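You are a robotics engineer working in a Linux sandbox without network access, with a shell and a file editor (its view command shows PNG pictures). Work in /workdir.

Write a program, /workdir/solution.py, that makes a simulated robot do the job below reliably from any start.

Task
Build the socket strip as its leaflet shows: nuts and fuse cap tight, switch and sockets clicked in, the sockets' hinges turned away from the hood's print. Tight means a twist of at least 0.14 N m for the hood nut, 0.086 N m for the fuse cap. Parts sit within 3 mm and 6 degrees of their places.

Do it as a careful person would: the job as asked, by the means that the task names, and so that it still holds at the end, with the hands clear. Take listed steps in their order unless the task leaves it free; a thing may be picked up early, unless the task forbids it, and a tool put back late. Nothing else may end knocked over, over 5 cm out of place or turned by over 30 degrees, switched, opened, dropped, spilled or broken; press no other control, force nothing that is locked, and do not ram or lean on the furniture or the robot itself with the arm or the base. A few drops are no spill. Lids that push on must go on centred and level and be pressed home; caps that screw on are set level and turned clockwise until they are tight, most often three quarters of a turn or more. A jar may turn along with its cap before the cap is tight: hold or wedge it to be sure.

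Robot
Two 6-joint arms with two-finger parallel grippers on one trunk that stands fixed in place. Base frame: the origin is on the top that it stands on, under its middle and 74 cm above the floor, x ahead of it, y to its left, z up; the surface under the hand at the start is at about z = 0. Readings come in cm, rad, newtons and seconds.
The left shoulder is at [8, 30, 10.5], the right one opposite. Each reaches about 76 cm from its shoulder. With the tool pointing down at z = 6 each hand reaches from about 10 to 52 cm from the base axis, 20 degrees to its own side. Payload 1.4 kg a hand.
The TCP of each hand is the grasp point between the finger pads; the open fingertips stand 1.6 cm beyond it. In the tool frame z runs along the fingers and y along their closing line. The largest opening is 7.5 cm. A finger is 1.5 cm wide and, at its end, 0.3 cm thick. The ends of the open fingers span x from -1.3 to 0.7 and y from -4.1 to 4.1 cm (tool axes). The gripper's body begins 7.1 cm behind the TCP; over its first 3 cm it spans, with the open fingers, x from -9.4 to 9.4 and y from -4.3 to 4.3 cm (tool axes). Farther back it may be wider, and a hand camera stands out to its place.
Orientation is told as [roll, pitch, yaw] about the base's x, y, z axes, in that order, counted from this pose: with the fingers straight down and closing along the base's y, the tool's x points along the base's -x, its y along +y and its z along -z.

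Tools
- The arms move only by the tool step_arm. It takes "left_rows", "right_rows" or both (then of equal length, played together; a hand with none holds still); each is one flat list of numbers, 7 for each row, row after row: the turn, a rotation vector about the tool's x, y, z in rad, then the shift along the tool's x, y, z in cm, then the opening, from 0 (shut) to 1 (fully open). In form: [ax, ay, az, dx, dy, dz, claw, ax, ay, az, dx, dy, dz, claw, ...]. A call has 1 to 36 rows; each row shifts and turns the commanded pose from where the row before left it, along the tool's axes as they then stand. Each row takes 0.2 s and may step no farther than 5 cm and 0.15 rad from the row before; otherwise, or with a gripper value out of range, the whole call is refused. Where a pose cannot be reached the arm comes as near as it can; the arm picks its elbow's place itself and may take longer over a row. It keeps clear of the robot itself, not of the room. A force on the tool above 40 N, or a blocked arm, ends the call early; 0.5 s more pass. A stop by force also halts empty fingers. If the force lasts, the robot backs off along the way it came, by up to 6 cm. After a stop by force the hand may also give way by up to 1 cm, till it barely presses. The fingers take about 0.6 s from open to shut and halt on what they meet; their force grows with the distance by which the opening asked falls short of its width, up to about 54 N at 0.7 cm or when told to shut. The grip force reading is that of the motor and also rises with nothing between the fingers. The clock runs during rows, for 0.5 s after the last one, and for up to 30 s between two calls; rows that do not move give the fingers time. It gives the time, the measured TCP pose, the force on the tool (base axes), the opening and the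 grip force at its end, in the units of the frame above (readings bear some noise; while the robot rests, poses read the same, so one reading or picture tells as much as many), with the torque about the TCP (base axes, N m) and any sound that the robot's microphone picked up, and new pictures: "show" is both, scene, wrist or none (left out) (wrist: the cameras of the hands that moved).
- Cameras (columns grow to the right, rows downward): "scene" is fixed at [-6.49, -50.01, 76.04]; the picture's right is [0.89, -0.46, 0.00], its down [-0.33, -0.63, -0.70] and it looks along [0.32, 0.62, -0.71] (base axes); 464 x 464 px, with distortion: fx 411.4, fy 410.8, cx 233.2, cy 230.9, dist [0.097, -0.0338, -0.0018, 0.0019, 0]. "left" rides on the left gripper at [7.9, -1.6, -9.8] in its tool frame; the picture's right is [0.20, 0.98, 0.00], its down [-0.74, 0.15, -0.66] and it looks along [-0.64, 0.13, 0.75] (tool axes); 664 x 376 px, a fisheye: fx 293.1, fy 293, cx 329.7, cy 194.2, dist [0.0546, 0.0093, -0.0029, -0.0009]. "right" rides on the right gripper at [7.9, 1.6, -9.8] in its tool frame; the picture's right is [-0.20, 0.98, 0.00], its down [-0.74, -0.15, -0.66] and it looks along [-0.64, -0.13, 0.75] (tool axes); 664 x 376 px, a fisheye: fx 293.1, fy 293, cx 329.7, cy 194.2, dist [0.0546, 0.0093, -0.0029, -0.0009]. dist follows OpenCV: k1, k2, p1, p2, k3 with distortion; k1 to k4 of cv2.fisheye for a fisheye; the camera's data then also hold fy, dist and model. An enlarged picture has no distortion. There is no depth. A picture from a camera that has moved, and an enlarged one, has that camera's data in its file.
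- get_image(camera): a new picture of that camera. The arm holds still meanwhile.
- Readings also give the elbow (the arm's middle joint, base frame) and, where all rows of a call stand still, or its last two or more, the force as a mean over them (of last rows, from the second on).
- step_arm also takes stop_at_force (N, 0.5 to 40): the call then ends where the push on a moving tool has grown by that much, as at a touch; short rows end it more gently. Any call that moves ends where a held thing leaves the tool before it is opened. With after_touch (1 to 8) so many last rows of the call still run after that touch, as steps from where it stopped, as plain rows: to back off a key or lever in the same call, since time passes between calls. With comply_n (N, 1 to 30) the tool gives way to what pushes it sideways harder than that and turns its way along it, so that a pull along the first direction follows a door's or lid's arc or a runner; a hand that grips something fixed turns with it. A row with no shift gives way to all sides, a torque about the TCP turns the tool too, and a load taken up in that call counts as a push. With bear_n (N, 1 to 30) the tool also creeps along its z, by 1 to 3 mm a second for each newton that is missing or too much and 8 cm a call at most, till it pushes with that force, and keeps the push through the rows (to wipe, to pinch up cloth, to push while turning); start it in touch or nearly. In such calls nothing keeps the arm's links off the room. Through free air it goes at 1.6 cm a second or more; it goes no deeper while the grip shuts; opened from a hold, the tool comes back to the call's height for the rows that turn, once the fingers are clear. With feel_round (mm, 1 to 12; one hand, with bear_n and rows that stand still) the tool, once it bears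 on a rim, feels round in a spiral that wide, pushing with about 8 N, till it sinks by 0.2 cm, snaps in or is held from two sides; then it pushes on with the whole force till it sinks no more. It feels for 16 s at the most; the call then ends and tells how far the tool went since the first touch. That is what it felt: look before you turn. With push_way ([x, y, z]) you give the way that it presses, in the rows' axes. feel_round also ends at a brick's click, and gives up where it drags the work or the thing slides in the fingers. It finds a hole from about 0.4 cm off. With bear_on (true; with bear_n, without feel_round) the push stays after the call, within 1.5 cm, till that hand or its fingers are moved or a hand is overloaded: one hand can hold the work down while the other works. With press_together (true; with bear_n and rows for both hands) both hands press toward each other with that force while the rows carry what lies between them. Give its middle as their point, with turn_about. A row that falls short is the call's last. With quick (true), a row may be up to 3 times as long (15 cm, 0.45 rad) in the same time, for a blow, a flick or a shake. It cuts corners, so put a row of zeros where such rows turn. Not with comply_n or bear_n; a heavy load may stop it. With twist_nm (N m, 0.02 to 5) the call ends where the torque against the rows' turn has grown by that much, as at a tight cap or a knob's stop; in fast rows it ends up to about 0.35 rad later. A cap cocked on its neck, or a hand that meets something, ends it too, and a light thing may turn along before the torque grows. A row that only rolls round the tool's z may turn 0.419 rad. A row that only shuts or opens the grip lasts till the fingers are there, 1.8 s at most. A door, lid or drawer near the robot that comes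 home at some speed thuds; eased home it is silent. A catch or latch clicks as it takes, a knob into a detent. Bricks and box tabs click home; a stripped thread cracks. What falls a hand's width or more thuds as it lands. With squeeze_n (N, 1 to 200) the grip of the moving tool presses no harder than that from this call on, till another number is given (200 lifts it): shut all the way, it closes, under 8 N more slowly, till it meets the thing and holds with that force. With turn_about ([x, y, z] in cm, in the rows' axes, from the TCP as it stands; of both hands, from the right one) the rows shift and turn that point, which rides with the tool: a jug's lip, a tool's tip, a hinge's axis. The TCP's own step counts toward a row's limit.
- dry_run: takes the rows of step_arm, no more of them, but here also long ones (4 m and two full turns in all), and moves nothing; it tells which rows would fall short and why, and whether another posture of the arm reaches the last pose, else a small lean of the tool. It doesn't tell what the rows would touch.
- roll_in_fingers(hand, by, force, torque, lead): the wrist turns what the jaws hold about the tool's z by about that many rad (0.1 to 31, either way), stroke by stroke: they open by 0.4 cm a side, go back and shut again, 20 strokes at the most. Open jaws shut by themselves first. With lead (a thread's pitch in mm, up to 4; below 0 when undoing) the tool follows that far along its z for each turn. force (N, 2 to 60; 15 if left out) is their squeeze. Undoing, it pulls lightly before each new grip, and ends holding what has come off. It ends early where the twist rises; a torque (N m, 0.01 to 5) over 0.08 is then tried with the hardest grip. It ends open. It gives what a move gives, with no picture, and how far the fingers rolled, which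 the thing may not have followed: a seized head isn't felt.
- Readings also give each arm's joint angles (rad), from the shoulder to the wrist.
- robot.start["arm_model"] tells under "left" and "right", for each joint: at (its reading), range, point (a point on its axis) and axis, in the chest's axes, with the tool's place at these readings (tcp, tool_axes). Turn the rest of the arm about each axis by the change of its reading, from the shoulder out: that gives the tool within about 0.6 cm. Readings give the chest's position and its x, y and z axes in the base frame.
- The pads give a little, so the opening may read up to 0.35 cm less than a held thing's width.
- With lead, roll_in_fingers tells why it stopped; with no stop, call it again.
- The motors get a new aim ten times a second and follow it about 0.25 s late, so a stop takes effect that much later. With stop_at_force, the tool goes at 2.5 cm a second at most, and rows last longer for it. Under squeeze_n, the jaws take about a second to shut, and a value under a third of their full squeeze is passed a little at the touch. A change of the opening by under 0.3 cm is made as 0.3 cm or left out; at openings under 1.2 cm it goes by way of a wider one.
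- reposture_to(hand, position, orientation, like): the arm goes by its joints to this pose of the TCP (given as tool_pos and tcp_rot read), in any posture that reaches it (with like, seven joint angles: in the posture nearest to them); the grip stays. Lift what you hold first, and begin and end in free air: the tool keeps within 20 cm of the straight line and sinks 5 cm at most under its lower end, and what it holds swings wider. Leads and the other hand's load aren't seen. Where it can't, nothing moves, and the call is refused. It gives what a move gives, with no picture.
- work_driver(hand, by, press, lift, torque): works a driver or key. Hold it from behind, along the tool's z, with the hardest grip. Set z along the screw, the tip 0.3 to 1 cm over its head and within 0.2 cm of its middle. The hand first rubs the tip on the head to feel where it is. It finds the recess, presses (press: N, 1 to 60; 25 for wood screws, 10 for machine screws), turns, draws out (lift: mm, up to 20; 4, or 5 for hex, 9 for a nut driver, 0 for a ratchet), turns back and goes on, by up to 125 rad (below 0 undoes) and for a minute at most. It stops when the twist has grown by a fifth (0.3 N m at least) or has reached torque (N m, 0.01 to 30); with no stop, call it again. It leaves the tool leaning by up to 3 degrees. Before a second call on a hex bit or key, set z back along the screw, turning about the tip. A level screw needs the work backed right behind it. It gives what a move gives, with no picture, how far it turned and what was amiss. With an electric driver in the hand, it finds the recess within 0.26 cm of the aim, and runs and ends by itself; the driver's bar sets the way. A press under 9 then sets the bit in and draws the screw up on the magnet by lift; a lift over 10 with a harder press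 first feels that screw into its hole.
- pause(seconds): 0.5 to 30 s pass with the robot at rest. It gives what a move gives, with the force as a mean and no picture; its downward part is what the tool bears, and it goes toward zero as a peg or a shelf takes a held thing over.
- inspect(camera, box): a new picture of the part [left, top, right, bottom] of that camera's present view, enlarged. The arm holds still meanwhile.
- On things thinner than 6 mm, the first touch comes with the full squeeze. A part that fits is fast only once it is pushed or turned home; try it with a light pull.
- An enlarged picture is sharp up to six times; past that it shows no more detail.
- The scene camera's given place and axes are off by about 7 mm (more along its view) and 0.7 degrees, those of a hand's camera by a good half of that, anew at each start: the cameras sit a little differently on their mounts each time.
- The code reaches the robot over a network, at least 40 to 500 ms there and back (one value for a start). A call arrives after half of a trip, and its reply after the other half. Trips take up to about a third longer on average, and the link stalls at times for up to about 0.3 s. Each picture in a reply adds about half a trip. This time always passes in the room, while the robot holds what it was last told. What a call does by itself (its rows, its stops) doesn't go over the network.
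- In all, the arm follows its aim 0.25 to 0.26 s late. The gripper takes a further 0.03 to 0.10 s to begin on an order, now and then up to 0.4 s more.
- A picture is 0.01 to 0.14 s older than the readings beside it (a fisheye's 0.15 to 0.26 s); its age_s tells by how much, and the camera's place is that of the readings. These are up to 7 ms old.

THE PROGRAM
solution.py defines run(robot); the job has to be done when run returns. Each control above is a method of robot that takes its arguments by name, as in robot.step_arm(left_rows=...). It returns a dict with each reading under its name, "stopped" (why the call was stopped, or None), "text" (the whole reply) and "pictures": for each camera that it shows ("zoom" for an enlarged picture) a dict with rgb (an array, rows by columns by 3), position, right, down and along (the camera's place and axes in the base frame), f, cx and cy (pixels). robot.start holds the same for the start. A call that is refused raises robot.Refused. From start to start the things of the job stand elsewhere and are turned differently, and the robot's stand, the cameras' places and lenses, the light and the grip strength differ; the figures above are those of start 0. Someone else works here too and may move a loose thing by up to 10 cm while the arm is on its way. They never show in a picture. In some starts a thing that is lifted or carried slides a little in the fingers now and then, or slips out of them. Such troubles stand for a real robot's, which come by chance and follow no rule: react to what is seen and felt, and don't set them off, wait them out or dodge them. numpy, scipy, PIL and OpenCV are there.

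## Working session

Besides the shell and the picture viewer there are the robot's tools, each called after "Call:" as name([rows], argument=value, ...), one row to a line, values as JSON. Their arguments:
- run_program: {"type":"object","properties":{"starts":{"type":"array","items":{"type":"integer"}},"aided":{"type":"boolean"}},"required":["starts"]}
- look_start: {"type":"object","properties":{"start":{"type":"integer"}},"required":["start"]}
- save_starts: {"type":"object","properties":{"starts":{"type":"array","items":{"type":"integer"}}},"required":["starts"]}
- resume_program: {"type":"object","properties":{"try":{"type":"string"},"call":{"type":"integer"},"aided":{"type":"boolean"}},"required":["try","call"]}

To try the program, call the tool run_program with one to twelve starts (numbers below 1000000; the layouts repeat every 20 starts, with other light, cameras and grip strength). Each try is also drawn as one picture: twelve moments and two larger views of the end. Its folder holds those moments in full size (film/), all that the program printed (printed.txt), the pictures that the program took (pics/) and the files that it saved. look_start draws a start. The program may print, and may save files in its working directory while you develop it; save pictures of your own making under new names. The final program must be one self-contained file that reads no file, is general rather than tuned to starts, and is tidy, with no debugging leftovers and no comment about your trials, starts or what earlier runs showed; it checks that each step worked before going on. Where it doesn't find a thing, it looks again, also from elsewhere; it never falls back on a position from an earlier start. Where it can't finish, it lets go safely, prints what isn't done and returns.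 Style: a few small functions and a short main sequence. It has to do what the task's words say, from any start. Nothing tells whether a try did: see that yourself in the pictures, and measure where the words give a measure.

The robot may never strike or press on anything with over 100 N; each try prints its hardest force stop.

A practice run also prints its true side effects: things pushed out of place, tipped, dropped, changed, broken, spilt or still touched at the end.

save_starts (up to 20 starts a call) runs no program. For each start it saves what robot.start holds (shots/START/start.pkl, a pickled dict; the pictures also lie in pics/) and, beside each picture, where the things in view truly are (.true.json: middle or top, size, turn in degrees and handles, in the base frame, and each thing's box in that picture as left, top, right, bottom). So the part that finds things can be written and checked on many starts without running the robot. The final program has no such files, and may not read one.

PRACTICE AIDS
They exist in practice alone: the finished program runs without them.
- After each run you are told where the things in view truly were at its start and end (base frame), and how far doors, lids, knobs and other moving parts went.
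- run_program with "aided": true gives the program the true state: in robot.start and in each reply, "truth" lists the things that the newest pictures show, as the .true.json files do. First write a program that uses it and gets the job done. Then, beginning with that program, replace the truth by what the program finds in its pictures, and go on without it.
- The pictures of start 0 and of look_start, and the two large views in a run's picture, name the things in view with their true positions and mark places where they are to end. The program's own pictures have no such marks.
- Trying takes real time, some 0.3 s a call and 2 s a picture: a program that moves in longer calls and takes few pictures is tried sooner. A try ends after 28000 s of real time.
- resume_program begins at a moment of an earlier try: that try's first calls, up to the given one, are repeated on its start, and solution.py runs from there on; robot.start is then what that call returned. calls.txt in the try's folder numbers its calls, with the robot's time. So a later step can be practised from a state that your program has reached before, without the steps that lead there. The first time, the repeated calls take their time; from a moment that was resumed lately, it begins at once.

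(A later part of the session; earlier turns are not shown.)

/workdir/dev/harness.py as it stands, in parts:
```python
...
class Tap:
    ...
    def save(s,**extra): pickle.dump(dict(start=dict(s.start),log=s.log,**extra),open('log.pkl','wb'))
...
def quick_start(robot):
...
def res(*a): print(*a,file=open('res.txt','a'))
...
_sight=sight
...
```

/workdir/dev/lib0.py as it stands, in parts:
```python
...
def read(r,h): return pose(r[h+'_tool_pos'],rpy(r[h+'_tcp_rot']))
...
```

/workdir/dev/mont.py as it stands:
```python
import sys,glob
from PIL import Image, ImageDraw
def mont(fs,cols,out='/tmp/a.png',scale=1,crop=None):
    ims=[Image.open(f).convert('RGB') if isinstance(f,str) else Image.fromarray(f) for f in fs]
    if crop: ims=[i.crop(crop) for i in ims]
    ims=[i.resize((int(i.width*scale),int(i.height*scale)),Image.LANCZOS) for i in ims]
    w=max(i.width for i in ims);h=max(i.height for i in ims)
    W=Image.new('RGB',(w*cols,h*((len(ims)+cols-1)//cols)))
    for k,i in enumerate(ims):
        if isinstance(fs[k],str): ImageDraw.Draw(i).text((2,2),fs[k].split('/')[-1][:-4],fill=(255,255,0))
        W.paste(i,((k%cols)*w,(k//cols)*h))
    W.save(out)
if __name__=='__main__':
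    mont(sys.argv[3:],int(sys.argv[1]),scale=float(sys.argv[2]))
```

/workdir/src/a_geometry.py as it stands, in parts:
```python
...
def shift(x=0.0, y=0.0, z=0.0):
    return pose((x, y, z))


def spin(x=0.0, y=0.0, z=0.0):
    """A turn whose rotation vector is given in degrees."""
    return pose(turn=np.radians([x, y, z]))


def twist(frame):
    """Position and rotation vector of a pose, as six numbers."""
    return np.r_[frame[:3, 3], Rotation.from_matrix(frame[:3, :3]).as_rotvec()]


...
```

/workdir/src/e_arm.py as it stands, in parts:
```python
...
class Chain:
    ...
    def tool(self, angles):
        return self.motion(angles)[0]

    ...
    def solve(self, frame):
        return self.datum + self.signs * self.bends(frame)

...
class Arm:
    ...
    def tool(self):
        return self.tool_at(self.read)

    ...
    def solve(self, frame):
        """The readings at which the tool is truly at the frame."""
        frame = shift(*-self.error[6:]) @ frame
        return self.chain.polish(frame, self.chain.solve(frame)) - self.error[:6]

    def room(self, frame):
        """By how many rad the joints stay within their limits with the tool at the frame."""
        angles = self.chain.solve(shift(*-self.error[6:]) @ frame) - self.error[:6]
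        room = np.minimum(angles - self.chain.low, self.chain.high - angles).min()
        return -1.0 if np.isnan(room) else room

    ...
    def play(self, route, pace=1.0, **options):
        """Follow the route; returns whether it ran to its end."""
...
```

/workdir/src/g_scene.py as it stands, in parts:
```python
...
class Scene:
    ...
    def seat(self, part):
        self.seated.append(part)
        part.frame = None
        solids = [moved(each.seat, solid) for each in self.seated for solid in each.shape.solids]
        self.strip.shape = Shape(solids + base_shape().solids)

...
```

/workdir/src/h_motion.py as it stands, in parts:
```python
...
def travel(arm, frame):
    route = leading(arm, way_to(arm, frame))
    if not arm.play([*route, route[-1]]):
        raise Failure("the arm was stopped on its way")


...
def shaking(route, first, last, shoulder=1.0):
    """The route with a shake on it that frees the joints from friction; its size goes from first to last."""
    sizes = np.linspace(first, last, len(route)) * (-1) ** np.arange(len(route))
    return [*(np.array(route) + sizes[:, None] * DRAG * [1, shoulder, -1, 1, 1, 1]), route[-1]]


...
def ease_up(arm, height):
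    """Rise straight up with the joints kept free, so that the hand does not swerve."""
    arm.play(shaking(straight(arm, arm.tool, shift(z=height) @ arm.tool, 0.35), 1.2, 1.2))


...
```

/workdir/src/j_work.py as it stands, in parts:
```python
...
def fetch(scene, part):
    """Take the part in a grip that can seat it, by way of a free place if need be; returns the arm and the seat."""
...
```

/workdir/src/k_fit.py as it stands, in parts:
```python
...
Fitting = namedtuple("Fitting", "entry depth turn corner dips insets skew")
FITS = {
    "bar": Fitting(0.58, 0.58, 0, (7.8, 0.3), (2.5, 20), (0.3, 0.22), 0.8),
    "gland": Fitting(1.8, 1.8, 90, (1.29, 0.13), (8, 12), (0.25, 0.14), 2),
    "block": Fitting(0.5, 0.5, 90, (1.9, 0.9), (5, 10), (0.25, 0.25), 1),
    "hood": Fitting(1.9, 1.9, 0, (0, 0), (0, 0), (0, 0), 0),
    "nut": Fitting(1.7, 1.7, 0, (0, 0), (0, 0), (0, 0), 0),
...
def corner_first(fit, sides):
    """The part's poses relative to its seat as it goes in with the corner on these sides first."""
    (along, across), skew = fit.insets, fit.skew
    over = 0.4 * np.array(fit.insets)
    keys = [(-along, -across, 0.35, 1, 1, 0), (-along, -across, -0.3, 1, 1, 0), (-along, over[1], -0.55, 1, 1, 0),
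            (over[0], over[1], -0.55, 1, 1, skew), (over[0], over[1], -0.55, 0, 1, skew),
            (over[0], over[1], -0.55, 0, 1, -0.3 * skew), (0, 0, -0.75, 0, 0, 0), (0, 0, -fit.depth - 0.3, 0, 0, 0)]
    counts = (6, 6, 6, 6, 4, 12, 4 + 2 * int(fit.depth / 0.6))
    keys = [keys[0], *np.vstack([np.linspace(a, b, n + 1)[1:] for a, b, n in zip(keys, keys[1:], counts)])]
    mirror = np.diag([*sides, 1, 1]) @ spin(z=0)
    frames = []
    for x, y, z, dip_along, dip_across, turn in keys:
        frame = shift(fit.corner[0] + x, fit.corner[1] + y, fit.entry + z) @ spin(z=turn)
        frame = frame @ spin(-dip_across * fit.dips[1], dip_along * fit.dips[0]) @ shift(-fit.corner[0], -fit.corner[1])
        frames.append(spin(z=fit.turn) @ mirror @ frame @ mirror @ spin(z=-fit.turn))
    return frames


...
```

Call:
run_program(starts=[6,8,4], aided=true)

```text
start 6: the program ran to its end; ended at 314 s after 117 calls; force stops 0; side effects: st blue is still touched; picture: runs/023_start6/film.png
truly, at the start (base frame, cm): strip base middle [31.9, 11.2, 2.9], turned -87.0 degrees; brown bus bar middle [28.0, 37.7, 0.7], turned -1.0 degrees; green bus bar middle [39.0, 40.6, 0.7], turned 88.0 degrees; blue bus bar middle [29.3, 32.2, 0.7], turned 14.0 degrees; terminal block middle [15.5, 35.4, 0.8], turned -38.0 degrees; strip gland middle [21.9, 5.5, 1.2], turned -63.0 degrees; strip hood middle [44.0, 9.6, 1.9], turned -87.0 degrees; cartridge fuse middle [52.5, 27.8, 2.0], turned -108.0 degrees; hood nut middle [19.7, 11.4, 0.6], turned -116.0 degrees; hood nut middle [15.7, 7.1, 0.6], turned -82.0 degrees; snap-in socket middle [23.2, -12.1, 1.8], turned 94.0 degrees; snap-in socket middle [14.9, -15.2, 1.8], turned 106.0 degrees; snap-in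 socket middle [39.4, -12.9, 1.8], turned 83.0 degrees; rocker switch middle [21.2, 24.5, 1.4], turned -131.0 degrees; fuse cap middle [21.0, -3.8, 0.8], turned 26.0 degrees; rail nut middle [40.3, -30.5, 0.9], turned -90.0 degrees
truly, at the end (base frame, cm): strip base middle [30.5, 12.4, 2.9], turned -88.0 degrees; brown bus bar middle [28.7, 8.1, 1.0], turned -88.0 degrees; green bus bar middle [30.7, 8.2, 1.0], turned -88.0 degrees; blue bus bar middle [32.7, 8.8, 1.9], turned -88.0 degrees; terminal block middle [15.5, 35.4, 0.8], turned -38.0 degrees; strip gland middle [21.9, 5.5, 1.2], turned -63.0 degrees; strip hood middle [44.0, 9.6, 1.9], turned -87.0 degrees; cartridge fuse middle [52.5, 27.8, 2.0], turned -108.0 degrees; hood nut middle [19.7, 11.4, 0.6], turned -116.0 degrees; hood nut middle [15.7, 7.1, 0.6], turned -82.0 degrees; snap-in socket middle [23.2, -12.1, 1.8], turned 94.0 degrees; snap-in socket middle [39.4, -12.9, 1.8], turned 83.0 degrees; rocker switch middle [21.2, 24.5, 1.4], turned -131.0 degrees; fuse cap middle [21.0, -3.8, 0.8], turned 26.0 degrees; mounting rail middle [29.8, -37.0, 0.4], turned 0.0 degrees; slide-in gland middle [33.0, -30.5, 1.2], turned -90.0 degrees
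truly, parts that move: socket lid turns from 0 (shut) to 115 (open) degrees: -0 at the start, -0 to -0 on the way, -0 at the end

start 8: the program ran to its end; ended at 208 s after 95 calls; force stops 0; side effects: st blue is still touched; picture: runs/023_start8/film.png
truly, at the start (base frame, cm): strip base middle [32.8, 29.9, 2.9], turned -90.0 degrees; brown bus bar middle [31.9, 55.6, 0.7], turned 8.0 degrees; green bus bar middle [28.8, 59.5, 0.7], turned 0.0 degrees; blue bus bar middle [23.1, 50.9, 0.7], turned -5.0 degrees; terminal block middle [13.6, 41.9, 0.8], turned 116.0 degrees; strip gland middle [15.5, 26.2, 1.2], turned 17.0 degrees; strip hood middle [47.6, 30.7, 1.9], turned -90.0 degrees; cartridge fuse middle [44.1, 53.2, 2.0], turned -88.0 degrees; hood nut middle [17.5, -0.6, 0.6], turned -118.0 degrees; hood nut middle [45.6, 4.2, 0.6], turned 142.0 degrees; snap-in socket middle [12.7, 8.0, 1.8], turned -140.0 degrees; snap-in socket middle [37.7, 7.0, 1.8], turned -174.0 degrees; snap-in socket middle [21.9, 14.8, 1.8], turned 84.0 degrees; rocker switch middle [37.6, 63.5, 1.4], turned -108.0 degrees; fuse cap middle [17.7, 32.1, 0.8], turned 5.0 degrees; breaker box cover middle [45.2, -34.0, 3.8], turned -90.0 degrees
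truly, at the end (base frame, cm): strip base middle [32.6, 31.2, 2.9], turned -89.0 degrees; brown bus bar middle [30.6, 26.9, 1.0], turned -89.0 degrees; green bus bar middle [32.6, 26.9, 1.0], turned -89.0 degrees; blue bus bar middle [34.3, 27.0, 2.0], turned -89.0 degrees; terminal block middle [13.6, 41.9, 0.8], turned 116.0 degrees; strip gland middle [15.5, 26.2, 1.2], turned 17.0 degrees; strip hood middle [47.6, 30.7, 1.9], turned -90.0 degrees; cartridge fuse middle [44.1, 53.2, 2.0], turned -88.0 degrees; hood nut middle [17.5, -0.6, 0.6], turned -118.0 degrees; hood nut middle [45.6, 4.2, 0.6], turned 142.0 degrees; snap-in socket middle [12.7, 8.0, 1.8], turned -140.0 degrees; snap-in socket middle [37.7, 7.0, 1.8], turned -174.0 degrees; snap-in socket middle [21.9, 14.8, 1.8], turned 84.0 degrees; rocker switch middle [37.6, 63.5, 1.4], turned -108.0 degrees; fuse cap middle [17.7, 32.1, 0.8], turned 5.0 degrees; socket lid middle [22.1, 14.7, 3.5], turned to -0.0 degrees (shut 0.0, open 115.0)
truly, parts that move: socket lid turns from 0 (shut) to 115 (open) degrees: -0 at the start, -0 to -0 on the way, -0 at the end

start 4: the program ran to its end; ended at 275 s after 119 calls; force stops 0; side effects: st blue is still touched; picture: runs/023_start4/film.png
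truly, at the start (base frame, cm): strip base middle [31.8, 21.9, 2.9], turned -103.0 degrees; brown bus bar middle [28.2, 44.5, 0.7], turned -4.0 degrees; green bus bar middle [53.3, 39.6, 0.7], turned -93.0 degrees; blue bus bar middle [28.6, 40.4, 0.7], turned 1.0 degrees; terminal block middle [52.4, 25.7, 0.8], turned -65.0 degrees; strip gland middle [48.0, 43.9, 1.2], turned -70.0 degrees; strip hood middle [44.7, 21.4, 1.9], turned -89.0 degrees; cartridge fuse middle [41.0, 44.7, 2.0], turned -91.0 degrees; hood nut middle [19.3, -7.3, 0.6], turned -107.0 degrees; hood nut middle [49.8, 1.3, 0.6], turned 76.0 degrees; snap-in socket middle [24.6, 0.0, 1.8], turned 76.0 degrees; snap-in socket middle [15.8, 3.5, 1.8], turned 177.0 degrees; snap-in socket middle [40.1, -8.3, 1.8], turned 71.0 degrees; rocker switch middle [10.0, 43.6, 1.4], turned -172.0 degrees; fuse cap middle [53.6, 12.9, 0.8], turned -38.0 degrees; rail nut middle [40.3, -20.5, 0.9], turned -90.0 degrees
truly, at the end (base frame, cm): strip base middle [32.7, 23.0, 2.9], turned -104.0 degrees; brown bus bar middle [29.7, 19.4, 1.0], turned -104.0 degrees; green bus bar middle [31.6, 18.9, 1.0], turned -104.0 degrees; blue bus bar middle [33.3, 18.7, 1.6], turned -104.0 degrees; terminal block middle [52.4, 25.7, 0.8], turned -65.0 degrees; strip gland middle [48.0, 43.9, 1.2], turned -70.0 degrees; strip hood middle [44.7, 21.4, 1.9], turned -89.0 degrees; cartridge fuse middle [41.0, 44.7, 2.0], turned -91.0 degrees; hood nut middle [19.3, -7.3, 0.6], turned -107.0 degrees; hood nut middle [49.8, 1.3, 0.6], turned 76.0 degrees; snap-in socket middle [24.6, 0.0, 1.8], turned 76.0 degrees; snap-in socket middle [15.8, 3.5, 1.8], turned 177.0 degrees; snap-in socket middle [40.1, -8.3, 1.8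], turned 71.0 degrees; rocker switch middle [10.0, 43.6, 1.4], turned -172.0 degrees; fuse cap middle [53.6, 12.9, 0.8], turned -38.0 degrees; socket lid middle [24.8, -0.1, 3.5], turned to -0.0 degrees (shut 0.0, open 115.0)
truly, parts that move: socket lid turns from 0 (shut) to 115 (open) degrees: -0 at the start, -0 to -0 on the way, -0 at the end
```

```bash
cd /workdir; for s in 6 8 4; do echo == $s; cut -c1-330 runs/023_start$s/res.txt | sed 's/  */ /g; s/0\././g'; done
```

```text
== 6
[16] pick brown bar left cost 4.5 yaw 0 tilt 0 to [3. 7.]
 grip off (+2 -0 +3|+.1 -.4 -.2) w .49
 [24] sight (-16 +14 +140|+2.8 -1.1 +.3) base [ . -.] w .49
 [28] sight (+19 +4 +47|+.9 -2.1 -.5) base [-.1 .1] w .49
 [30] sight (+6 -5 +112|+.8 -1.6 -.5) base [-. .1] w .49
 [34] sight (-33 -1 +35|+.6 +1.1 +.2) base [-.1 . ] w .49
 [36] sight (-38 -0 +101|+.0 +1.7 +.3) base [-.1 . ] w .49
 [40] sight (-27 +3 +36|+.7 +.5 -.0) base [-. .] w .49
 [42] sight (-31 -6 +99|-3.3 +.7 +.1) base [-.1 .1] w .49
 [46] sight (+1 -1 +1|-.4 -.8 -.2) base [-. .1] w .49
 inserted True
 [50] check q .74 .80 (+1 +11 -1|+3.8 -.1 +.1)
[51] pick green bar left cost .9 yaw 0 tilt 0 to [32. 7.]
 grip off (+5 +11 +21|+4.9 -1.7 -.3) w .49
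 [59] sight (-47 -1 +138|-3.9 +.2 +1.0) base [ .1 -.2] w .49
 [63] sight (+23 +2 +49|+3.0 -1.4 -.5) base [.1 .1] w .49
 [65] sight (+12 -14 +112|-1.0 -.5 -.5) base [-. -.] w .49
 [69] sight (+7 +1 -2|+.6 -.1 -.1) base [-.1 .1] w .49
 inserted True
 [73] check q .78 .79 (+7 -3 -4|-1.8 -.3 +.0)
[74] pick blue bar left cost 4.5 yaw 0 tilt 0 to [34. 7.]
 grip off (+17 +9 -7|+4.7 -2.0 -.1) w .49
 [82] sight (-25 +11 +177|-1.9 -.2 +.6) base [ .1 -.1] w .49
 [86] sight (-3 +1 +21|-1.0 +.2 +.2) base [-. .] w .49
 [88] sight (-16 -11 +118|+.1 -.5 -.1) base [ . -.] w .49
 [92] sight (-5 +2 +21|+.1 -1.1 +.3) base [. .1] w .49
 [94] sight (-12 -5 +97|+.3 -.3 +.1) base [. .] w .49
 [98] sight (-8 +3 +25|+.1 -.4 +.2) base [-.1 .1] w .49
 [100] sight (-19 -12 +115|+.0 -.0 +.1) base [-. .1] w .49
 [104] sight (-5 +2 +26|+1.0 -.9 +.0) base [. .] w .49
 [106] sight (-10 -10 +101|+.6 -.4 -.0) base [. .1] w .49
 [110] sight (-0 +3 +28|-.3 -.8 +.2) base [-.1 .2] w .49
 [112] sight (-5 -7 +101|+.2 -.5 +.1) base [-. .1] w .49
 [116] sight (-60 +10 +72|+.6 +.3 -.4) base [ . -.1] w .49
 inserted False
{'reposture_to': 2, 'step_arm': 477, 'inspect': 95, 'dry_run': 4} cpu 29
== 8
[16] pick brown bar left cost 4.4 yaw 0 tilt 0 to [31. 26.]
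 grip off (+2 -0 +13|-.2 -.2 -.1) w .51
 [25] sight (+20 +37 +171|+5.0 -.3 +.1) base [-.2 -.1] w .51
 [29] sight (+7 +4 +4|+.5 -.7 -.1) base [-. .2] w .51
 inserted True
 [33] check q .81 .86 (+5 +1 +5|+1.8 -.0 +.0)
[34] pick green bar left cost .7 yaw 0 tilt 0 to [32. 26.]
 grip off (-0 +3 -6|+1.5 +.9 -.0) w .51
 [42] sight (-7 -12 +148|-1.2 -.8 +.1) base [ . -.1] w .51
 [46] sight (+6 +0 -6|+.7 -.7 -.1) base [.1 .2] w .51
 inserted True
 [50] check q .74 .78 (+7 +11 -4|+5.0 -.5 -.1)
[51] pick blue bar left cost 4.3 yaw 0 tilt 0 to [34. 26.]
 grip off (-3 +1 +14|+.3 -.0 -.2) w .51
 [60] sight (-11 -17 +156|+.2 -.1 +.7) base [ . -.1] w .51
 [64] sight (+23 +46 +62|+5.9 -1.2 -.4) base [-. .1] w .51
 [66] sight (+12 +6 +102|+.8 -.7 -.4) base [ .1 -. ] w .51
 [70] sight (+15 -2 +29|-1.5 -2.1 +.0) base [. .2] w .51
 [72] sight (+13 -16 +113|+.1 -2.6 -.0) base [. .] w .51
 [76] sight (+20 +24 +61|+.9 -1.2 -.5) base [-.1 .1] w .51
 [78] sight (+11 +4 +106|+.6 -.7 -.4) base [ . -.] w .51
 [82] sight (+22 -3 +34|-1.4 -2.6 -.1) base [-. .2] w .51
 [84] sight (+20 -10 +91|+3.7 -2.6 -.0) base [-. .1] w .51
 [88] sight (+12 +19 +52|-3.0 -.7 -.7) base [-.2 . ] w .51
 [90] sight (+7 +3 +119|-3.2 -1.1 -.6) base [-. -.] w .51
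 [94] sight (-4 -2 +54|+4.2 -.3 -.1) base [.1 .3] w .51
 inserted False
{'reposture_to': 2, 'step_arm': 323, 'inspect': 71, 'dry_run': 3} cpu 23
== 4
[16] pick brown bar left cost 4.4 yaw 0 tilt 0 to [29. 18.]
 grip off (+18 +3 -21|-.1 +.9 -.1) w .49
 [24] sight (-3 -9 +173|-2.1 -.4 +.5) base [-.1 -. ] w .49
 [28] sight (+0 +1 +30|+1.3 -2.5 -.0) base [.1 .2] w .49
 [30] sight (+1 -0 +120|+5.3 -3.0 -.2) base [-.1 .1] w .49
 [34] sight (+5 +4 +9|+1.0 -.3 -.2) base [-.2 .2] w .49
 inserted True
 [38] check q .73 .72 (+2 -7 +20|-1.7 +.1 -.1)
[39] pick green bar left cost 1.6 yaw 0 tilt 0 to [3. 18.]
 grip off (-1 +8 -28|+3.6 -1.2 -.4) w .49
 [49] sight (-15 -4 +146|-3.6 +.4 +.2) base [-.1 -.1] w .49
 [53] sight (+2 +4 +25|+.1 -2.0 +.4) base [.2 .2] w .49
 [55] sight (-4 -11 +117|+.8 -2.8 +.0) base [-.1 . ] w .49
 [59] sight (+4 +12 +25|+4.1 -2.6 +.3) base [.2 .2] w .49
 [61] sight (+5 -0 +120|+3.7 -3.1 +.0) base [-. .1] w .49
 [65] sight (-13 +12 +31|+.3 +1.3 -.5) base [-.2 .3] w .49
 [67] sight (-15 +4 +120|-.6 +1.4 -.5) base [-.1 . ] w .49
 [71] sight (+2 -0 +4|+.7 -.9 -.1) base [.1 .2] w .49
 inserted True
 [75] check q .72 .77 (-0 -2 +0|+1.8 +.1 -.1)
[76] pick blue bar left cost 4.4 yaw 0 tilt 0 to [32. 19.]
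 grip off (+16 +2 -8|+.6 -.8 -.4) w .49
 [84] sight (-17 -6 +183|+.8 +.5 +.6) base [ .1 -.2] w .49
 [88] sight (-5 +7 +33|+1.2 -1.1 +.2) base [.4 .1] w .49
 [90] sight (-3 -2 +107|+.8 -1.0 -.0) base [. .] w .49
 [94] sight (-45 +6 +51|+.8 +1.2 +.0) base [ .1 -.1] w .49
 [96] sight (-44 -14 +132|+1.3 +1.1 -.0) base [-. .] w .49
 [100] sight (-4 +2 +64|+1.7 -2.9 -.1) base [ .3 -.1] w .49
 [102] sight (+0 -3 +111|+.5 -3.4 -.4) base [. .1] w .49
 [106] sight (+50 +17 +77|+1.9 +1.2 -1.1) base [.5 .8] w .49
 [108] sight (-85 +12 +107|+1.7 +1.3 -1.0) base [-.2 -1.1] w .49
 [112] sight (+5 +2 +69|+1.9 -3.3 -.1) base [ .4 -. ] w .49
 [114] sight (-1 +6 +100|+3.9 -2.8 -.1) base [-. -.] w .49
 [118] sight (-13 -17 +112|-1.0 -.9 -.4) base [ .1 -. ] w .49
 inserted False
{'reposture_to': 2, 'step_arm': 451, 'inspect': 83, 'dry_run': 2} cpu 30
```

```bash
cd /workdir && python3 - <<'E'
s=open('src/k_fit.py').read()
a=s.index("    (along, across), skew = fit.insets"); b=s.index("    mirror = ")
s=s[:a]+'''    (along, across), skew = fit.insets, fit.skew
    sunk = -max(0.6, 2 * fit.corner[0] * np.sin(np.radians(fit.dips[0])) + 0.35)
    keys = [(-along, -across, 0.35, 1, 1, 0), (-along, -across, -0.3, 1, 1, 0), (-along, 0.1, -0.4, 1, 1, 0),
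            (-along, 0, -0.55, 1, 0.35, 0), (0.2, 0, -0.5, 1, 0.35, skew), (0.2, 0, sunk, 1, 0.35, skew),
            (0.15, 0, sunk, 1, 0.35, -skew), (0, 0, -0.8, 0, 0, 0), (0, 0, -fit.depth - 0.3, 0, 0, 0)]
    counts = (6, 6, 8, 6, 4, 14, 8, 2 + 2 * int(fit.depth / 0.6))
    keys = [keys[0], *np.vstack([np.linspace(a, b, n + 1)[1:] for a, b, n in zip(keys, keys[1:], counts)])]
'''+s[b:]
s=s.replace('"bar": Fitting(0.58, 0.58, 0, (7.8, 0.3), (2.5, 20), (0.3, 0.22), 0.8)','"bar": Fitting(0.58, 0.58, 0, (7.8, 0.3), (2.2, 20), (0.5, 0.2), 0.9)').replace(" @ spin(z=0)","")
open('src/k_fit.py','w').write(s)
E
cat > solution.py <<'E'
exec(open('/workdir/dev/prod.py').read()); exec(open('/workdir/dev/harness.py').read())
def run(robot):
    scene=quick_start(robot); T=scene.robot; rng=np.random.default_rng(1)
    try:
        y=scene.strip.frame[1,3]; part=scene.kit[2 if y<15 else 0 if y>25 else 1]; arm,seat=fetch(scene,part); fit=FITS['bar']
        travel(arm,shift(z=1.5)@scene.strip.frame@seat@inv(arm.grip))
        for trial in range(8):
            goal=_sight(scene,arm,seat); sx=np.sign(arm.grip[0,0]); sy=[1,-1][trial%2]; size=[1.8,1.3][trial//2%2]
            out=-sy*np.sign((goal[:2,1]@(goal[:2,3]-arm.chain.foot[:2])))
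            way=corner_first(fit,(sx,sy)); notes=[]
            def note(tag):
                e=twist(inv(goal)@arm.tool@arm.grip); notes.append(f'{tag}{e[0]*sx*100:+.0f}{e[1]*sy*100:+.0f}{e[2]*100:+.0f}/{np.degrees(e[5])*sx*sy*10:+.0f}')
            route=[arm.solve(goal@f@inv(arm.grip)) for f in way]
            if min(arm.room(goal@f@inv(arm.grip)) for f in way)<0: continue
            arm.play([route[0],*shaking([route[0]]*8,1.8,.6)]); note('A'); i=1
            for tag,n in zip('BCDEFGH',(6, 6, 8, 6, 4, 14, 99)):
                arm.play(shaking(route[i:i+n],size,size,1.4)); note(tag); i+=n
            b0=scene.strip.frame; g=_sight(scene,arm,seat); e=twist(inv(g)@arm.tool@arm.grip)
            res('out' if out>0 else 'in',size,*notes,'=> %+.0f%+.0f%+.0f'%(*e[:3]*[sx,sy,1]*100,),'p%.1f y%.1f'%(np.degrees(e[4])*sx,np.degrees(e[5])*sx*sy),(scene.strip.frame-b0)[:2,3].round(1))
            ease_up(arm,1.6-e[2])
    except Failure as e: print('FAIL',e)
    finally: T.save()
E
```

```text
(no output)
```

Call:
run_program(starts=[6,8,4], aided=true)

```text
start 6: the program ran to its end; ended at 158 s after 72 calls; force stops 0; side effects: st blue is still touched; picture: runs/024_start6/film.png
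truly, at the start (base frame, cm): strip base middle [31.9, 11.2, 2.9], turned -87.0 degrees; brown bus bar middle [28.0, 37.7, 0.7], turned -1.0 degrees; green bus bar middle [39.0, 40.6, 0.7], turned 88.0 degrees; blue bus bar middle [29.3, 32.2, 0.7], turned 14.0 degrees; terminal block middle [15.5, 35.4, 0.8], turned -38.0 degrees; strip gland middle [21.9, 5.5, 1.2], turned -63.0 degrees; strip hood middle [44.0, 9.6, 1.9], turned -87.0 degrees; cartridge fuse middle [52.5, 27.8, 2.0], turned -108.0 degrees; hood nut middle [19.7, 11.4, 0.6], turned -116.0 degrees; hood nut middle [15.7, 7.1, 0.6], turned -82.0 degrees; snap-in socket middle [23.2, -12.1, 1.8], turned 94.0 degrees; snap-in socket middle [14.9, -15.2, 1.8], turned 106.0 degrees; snap-in socket middle [39.4, -12.9, 1.8], turned 83.0 degrees; rocker switch middle [21.2, 24.5, 1.4], turned -131.0 degrees; fuse cap middle [21.0, -3.8, 0.8], turned 26.0 degrees; rail nut middle [40.3, -30.5, 0.9], turned -90.0 degrees
truly, at the end (base frame, cm): strip base middle [31.0, 11.9, 2.9], turned -87.0 degrees; brown bus bar middle [28.0, 37.7, 0.7], turned -1.0 degrees; green bus bar middle [39.0, 40.6, 0.7], turned 88.0 degrees; blue bus bar middle [33.1, 7.8, 2.1], turned -87.0 degrees; terminal block middle [15.5, 35.4, 0.8], turned -38.0 degrees; strip gland middle [21.9, 5.5, 1.2], turned -63.0 degrees; strip hood middle [44.0, 9.6, 1.9], turned -87.0 degrees; cartridge fuse middle [52.5, 27.8, 2.0], turned -108.0 degrees; hood nut middle [19.7, 11.4, 0.6], turned -116.0 degrees; hood nut middle [15.7, 7.1, 0.6], turned -82.0 degrees; snap-in socket middle [23.2, -12.1, 1.8], turned 94.0 degrees; snap-in socket middle [39.4, -12.9, 1.8], turned 83.0 degrees; rocker switch middle [21.2, 24.5, 1.4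], turned -131.0 degrees; fuse cap middle [21.0, -3.8, 0.8], turned 26.0 degrees; mounting rail middle [29.8, -37.0, 0.4], turned 0.0 degrees; slide-in gland middle [33.0, -30.5, 1.2], turned -90.0 degrees
truly, parts that move: socket lid turns from 0 (shut) to 115 (open) degrees: -0 at the start, -0 to -0 on the way, -0 at the end

start 8: the program ran to its end; ended at 219 s after 112 calls; force stops 0; side effects: st brown is still touched; picture: runs/024_start8/film.png
truly, at the start (base frame, cm): strip base middle [32.8, 29.9, 2.9], turned -90.0 degrees; brown bus bar middle [31.9, 55.6, 0.7], turned 8.0 degrees; green bus bar middle [28.8, 59.5, 0.7], turned 0.0 degrees; blue bus bar middle [23.1, 50.9, 0.7], turned -5.0 degrees; terminal block middle [13.6, 41.9, 0.8], turned 116.0 degrees; strip gland middle [15.5, 26.2, 1.2], turned 17.0 degrees; strip hood middle [47.6, 30.7, 1.9], turned -90.0 degrees; cartridge fuse middle [44.1, 53.2, 2.0], turned -88.0 degrees; hood nut middle [17.5, -0.6, 0.6], turned -118.0 degrees; hood nut middle [45.6, 4.2, 0.6], turned 142.0 degrees; snap-in socket middle [12.7, 8.0, 1.8], turned -140.0 degrees; snap-in socket middle [37.7, 7.0, 1.8], turned -174.0 degrees; snap-in socket middle [21.9, 14.8, 1.8], turned 84.0 degrees; rocker switch middle [37.6, 63.5, 1.4], turned -108.0 degrees; fuse cap middle [17.7, 32.1, 0.8], turned 5.0 degrees; breaker box cover middle [45.2, -34.0, 3.8], turned -90.0 degrees
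truly, at the end (base frame, cm): strip base middle [32.5, 32.3, 2.9], turned -91.0 degrees; brown bus bar middle [30.3, 28.1, 2.2], turned -91.0 degrees; green bus bar middle [28.8, 59.5, 0.7], turned 0.0 degrees; blue bus bar middle [23.1, 50.9, 0.7], turned -5.0 degrees; terminal block middle [13.6, 41.9, 0.8], turned 116.0 degrees; strip gland middle [15.5, 26.2, 1.2], turned 17.0 degrees; strip hood middle [47.6, 30.7, 1.9], turned -90.0 degrees; cartridge fuse middle [44.1, 53.2, 2.0], turned -88.0 degrees; hood nut middle [17.5, -0.6, 0.6], turned -118.0 degrees; hood nut middle [45.6, 4.2, 0.6], turned 142.0 degrees; snap-in socket middle [12.7, 8.0, 1.8], turned -140.0 degrees; snap-in socket middle [37.7, 7.0, 1.8], turned -174.0 degrees; snap-in socket middle [21.9, 14.8, 1.8], turned 84.0 degrees; rocker switch middle [37.6, 63.5, 1.4], turned -108.0 degrees; fuse cap middle [17.7, 32.1, 0.8], turned 5.0 degrees; socket lid middle [22.1, 14.7, 3.5], turned to -0.0 degrees (shut 0.0, open 115.0)
truly, parts that move: socket lid turns from 0 (shut) to 115 (open) degrees: -0 at the start, -0 to -0 on the way, -0 at the end

start 4: the program ran to its end; ended at 223 s after 113 calls; force stops 0; side effects: st green is still touched; picture: runs/024_start4/film.png
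truly, at the start (base frame, cm): strip base middle [31.8, 21.9, 2.9], turned -103.0 degrees; brown bus bar middle [28.2, 44.5, 0.7], turned -4.0 degrees; green bus bar middle [53.3, 39.6, 0.7], turned -93.0 degrees; blue bus bar middle [28.6, 40.4, 0.7], turned 1.0 degrees; terminal block middle [52.4, 25.7, 0.8], turned -65.0 degrees; strip gland middle [48.0, 43.9, 1.2], turned -70.0 degrees; strip hood middle [44.7, 21.4, 1.9], turned -89.0 degrees; cartridge fuse middle [41.0, 44.7, 2.0], turned -91.0 degrees; hood nut middle [19.3, -7.3, 0.6], turned -107.0 degrees; hood nut middle [49.8, 1.3, 0.6], turned 76.0 degrees; snap-in socket middle [24.6, 0.0, 1.8], turned 76.0 degrees; snap-in socket middle [15.8, 3.5, 1.8], turned 177.0 degrees; snap-in socket middle [40.1, -8.3, 1.8], turned 71.0 degrees; rocker switch middle [10.0, 43.6, 1.4], turned -172.0 degrees; fuse cap middle [53.6, 12.9, 0.8], turned -38.0 degrees; rail nut middle [40.3, -20.5, 0.9], turned -90.0 degrees
truly, at the end (base frame, cm): strip base middle [32.1, 23.4, 2.9], turned -104.0 degrees; brown bus bar middle [28.2, 44.5, 0.7], turned -4.0 degrees; green bus bar middle [31.1, 19.3, 2.2], turned -104.0 degrees; blue bus bar middle [28.6, 40.4, 0.7], turned 1.0 degrees; terminal block middle [52.4, 25.7, 0.8], turned -65.0 degrees; strip gland middle [48.0, 43.9, 1.2], turned -70.0 degrees; strip hood middle [44.7, 21.4, 1.9], turned -89.0 degrees; cartridge fuse middle [41.0, 44.7, 2.0], turned -91.0 degrees; hood nut middle [19.3, -7.3, 0.6], turned -107.0 degrees; hood nut middle [49.8, 1.3, 0.6], turned 76.0 degrees; snap-in socket middle [24.6, 0.0, 1.8], turned 76.0 degrees; snap-in socket middle [15.8, 3.5, 1.8], turned 177.0 degrees; snap-in socket middle [40.1, -8.3, 1.8],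 turned 71.0 degrees; rocker switch middle [10.0, 43.6, 1.4], turned -172.0 degrees; fuse cap middle [53.6, 12.9, 0.8], turned -38.0 degrees; socket lid middle [24.8, -0.1, 3.5], turned to -0.0 degrees (shut 0.0, open 115.0)
truly, parts that move: socket lid turns from 0 (shut) to 115 (open) degrees: -0 at the start, -0 to -0 on the way, -0 at the end
```

```bash
cd /workdir; for s in 6 8 4; do echo == $s; cut -c1-330 runs/024_start$s/res.txt | sed 's/  */ /g; s/0\././g'; done
```

```text
== 6
[16] pick blue bar left cost 4.5 yaw 0 tilt 0 to [34. 7.]
 grip off (+6 +10 -3|+4.8 -1.6 -.2) w .49
out 1.8 A-43-13+109/+2 B-35-17+79/+1 C-36-1+57/-0 D-47+15+39/-0 E-6+8+33/+6 F+15+1+20/+7 G+21+1+22/-2 H+11+9-9/-1 => -6-3-4 p.4 y.0 [-.1 .2]
out 1.3 A-50+0+109/-1 B-64-3+71/-0 C-51+2+58/-1 D-36+19+42/-1 E+4-9+27/+8 F+6-8+20/+6 G+3+5+19/-2 H+5+12-7/-1 => -6+2+4 p.1 y-.0 [-.1 .1]
out 1.8 A-52-6+111/+1 B-44-16+67/+3 C-38+0+62/+2 D-35+22+49/+1 E+4-1+41/+8 F+3-0+17/+8 G+12+18+15/-7 H+12+15-10/-1 => -5-0-1 p.5 y.2 [-.1 .2]
out 1.3 A-40-6+116/+2 B-59-10+79/+2 C-55-2+59/+2 D-41+17+46/-1 E-1-0+24/+7 F+4-3+13/+7 G+10+1+13/-2 H+12+11-9/-1 => -2-4-3 p-.0 y.0 [-.1 .1]
== 8
[16] pick brown bar left cost 4.4 yaw 0 tilt 0 to [31. 26.]
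 grip off (+9 +1 +17|-.1 -.2 -.3) w .51
in 1.8 A-57-10+125/+0 B-45-16+96/-1 C-40-19+70/-2 D-46-10+49/+1 E-7-7+46/+5 F+6-8+35/+5 G+3+1+36/-1 H-0+13+34/+2 => -22+9+18 p1.5 y-.3 [.1 .2]
out 1.8 A-51-13+129/+1 B-45-13+85/+1 C-39+2+78/-1 D-24-1+59/+2 E+31-23+64/+7 F+43-28+58/+10 G+68-9+44/-8 H+27-5+34/-2 => +28+3+43 p-.8 y-.2 [.1 . ]
in 1.3 A-47-13+128/+0 B-56-6+82/-1 C-47-2+69/-1 D-41-3+40/+1 E-4-8+45/+6 F+6-6+36/+5 G+29-6+21/-0 H+9+12+32/-2 => -28+12+43 p.8 y-.3 [. .3]
out 1.3 A-48-9+134/+3 B-44-11+86/+3 C-43-5+82/+2 D-25-10+59/+2 E+23-27+65/+7 F+37-28+60/+8 G+64-15+51/-5 H+14-14+43/-3 => +2+5+56 p.1 y-.5 [.2 .1]
in 1.8 A-55-12+124/-0 B-51-13+78/-1 C-43-4+67/-1 D-51+10+49/-2 E+6-1+47/+5 F+20-1+33/+5 G+20+3+32/-1 H+8+17+36/+1 => -40+7+45 p1.5 y-.3 [.1 .4]
out 1.8 A-56-5+128/+1 B-46-10+88/-1 C-48-2+76/-0 D-43+15+37/+2 E+10-2+37/+9 F+24-3+25/+9 G+33+9+16/-2 H+16+13+3/+1 => -7-4+5 p.4 y-.2 [-.2 .2]
in 1.3 A-54-8+125/-0 B-56-6+84/-0 C-46-8+71/-1 D-43-2+44/+0 E+7-4+46/+6 F+9-5+38/+6 G+11-1+37/+1 H-8+12+36/+0 => -38+8+40 p2.7 y.0 [.1 .2]
out 1.3 A-47-8+132/+2 B-44-13+86/+3 C-35-6+80/+2 D-20+1+64/+1 E+27-16+66/+9 F+38-17+60/+8 G+53-16+50/-3 H+25-1+17/-1 => -6-3+24 p-.5 y-.1 [-. .3]
== 4
[16] pick green bar left cost 1.8 yaw 0 tilt 0 to [31. 18.]
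 grip off (-5 +7 +7|+3.6 +.9 -.3) w .49
in 1.8 A-52-21+122/+1 B-49-15+84/+1 C-44-10+79/-2 D-45-2+43/-2 E-3-14+46/+10 F+13-8+37/+8 G+24+5+36/-4 H+13+12+37/-1 => -21+4+40 p1.3 y-.2 [.1 .2]
out 1.8 A-42-2+122/+0 B-46-5+80/-1 C-37+6+70/-1 D-22+16+56/+1 E+24-14+69/+6 F+52-14+52/+8 G+61-24+48/-3 H+37-24+24/-2 => +27+8+41 p-1.0 y-.1 [.2 . ]
in 1.3 A-51-22+119/+1 B-55-19+85/+1 C-50-15+84/+1 D-52-8+50/+2 E-11-10+46/+6 F-12-2+39/+7 G-11-0+40/+1 H-15+7+39/+1 => -15-5+40 p2.6 y-.1 [ .1 -. ]
out 1.3 A-43-1+121/-2 B-45-8+73/-0 C-53+4+70/-1 D-46+3+53/-1 E+1-15+49/+7 F-1-17+45/+7 G-6-18+43/-5 H-3-17+46/-2 => -17-1+45 p2.4 y.2 [.2 .1]
in 1.8 A-57-19+119/+2 B-55-23+79/+2 C-53-19+80/+0 D-41-7+50/+2 E-1-15+50/+7 F-0-8+44/+9 G+5-1+44/-1 H+19+20+16/-1 => -4-6+16 p.5 y.1 [.3 .1]
out 1.8 A-45-6+116/+0 B-52-7+79/-1 C-50+6+73/-0 D-46+6+57/+1 E-4-8+44/+7 F-1-11+40/+8 G+2-13+40/-4 H+1-12+49/-1 => -21+5+46 p2.1 y-.1 [.2 .1]
in 1.3 A-55-18+124/+2 B-55-12+83/+2 C-54-11+82/+1 D-46-7+54/+2 E-6-14+52/+6 F-5-11+45/+7 G-4-8+46/+2 H-13+7+45/+3 => -24+6+38 p1.7 y.1 [.1 .1]
out 1.3 A-49-8+127/-0 B-57-14+71/-0 C-57-9+61/-2 D-43+14+35/-1 E+14-1+34/+8 F+16-2+11/+7 G+25+15+8/-4 H+22+19+4/-2 => -4+1+11 p-.4 y-.0 [-.2 .3]
```

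```bash
cd /workdir && ls && wc -l src/* dev/*
```

```text
dev
pics
runs
shots
solution.py
src
start0
     47 src/a_geometry.py
     99 src/b_solids.py
    113 src/c_shapes.py
    163 src/d_vision.py
    179 src/e_arm.py
     98 src/f_parts.py
     66 src/g_scene.py
    109 src/h_motion.py
    107 src/i_plan.py
     70 src/j_work.py
     92 src/k_fit.py
      0 dev/__pycache__
     34 dev/armfit.py
     62 dev/env.py
     34 dev/exp.py
     82 dev/harness.py
     95 dev/lib0.py
     81 dev/models.py
     14 dev/mont.py
      0 dev/old
     30 dev/prod.py
     19 dev/rect.py
     10 dev/replay.py
   1604 totalwc: dev/__pycache__: Is a directory
wc: dev/old: Is a directory
```

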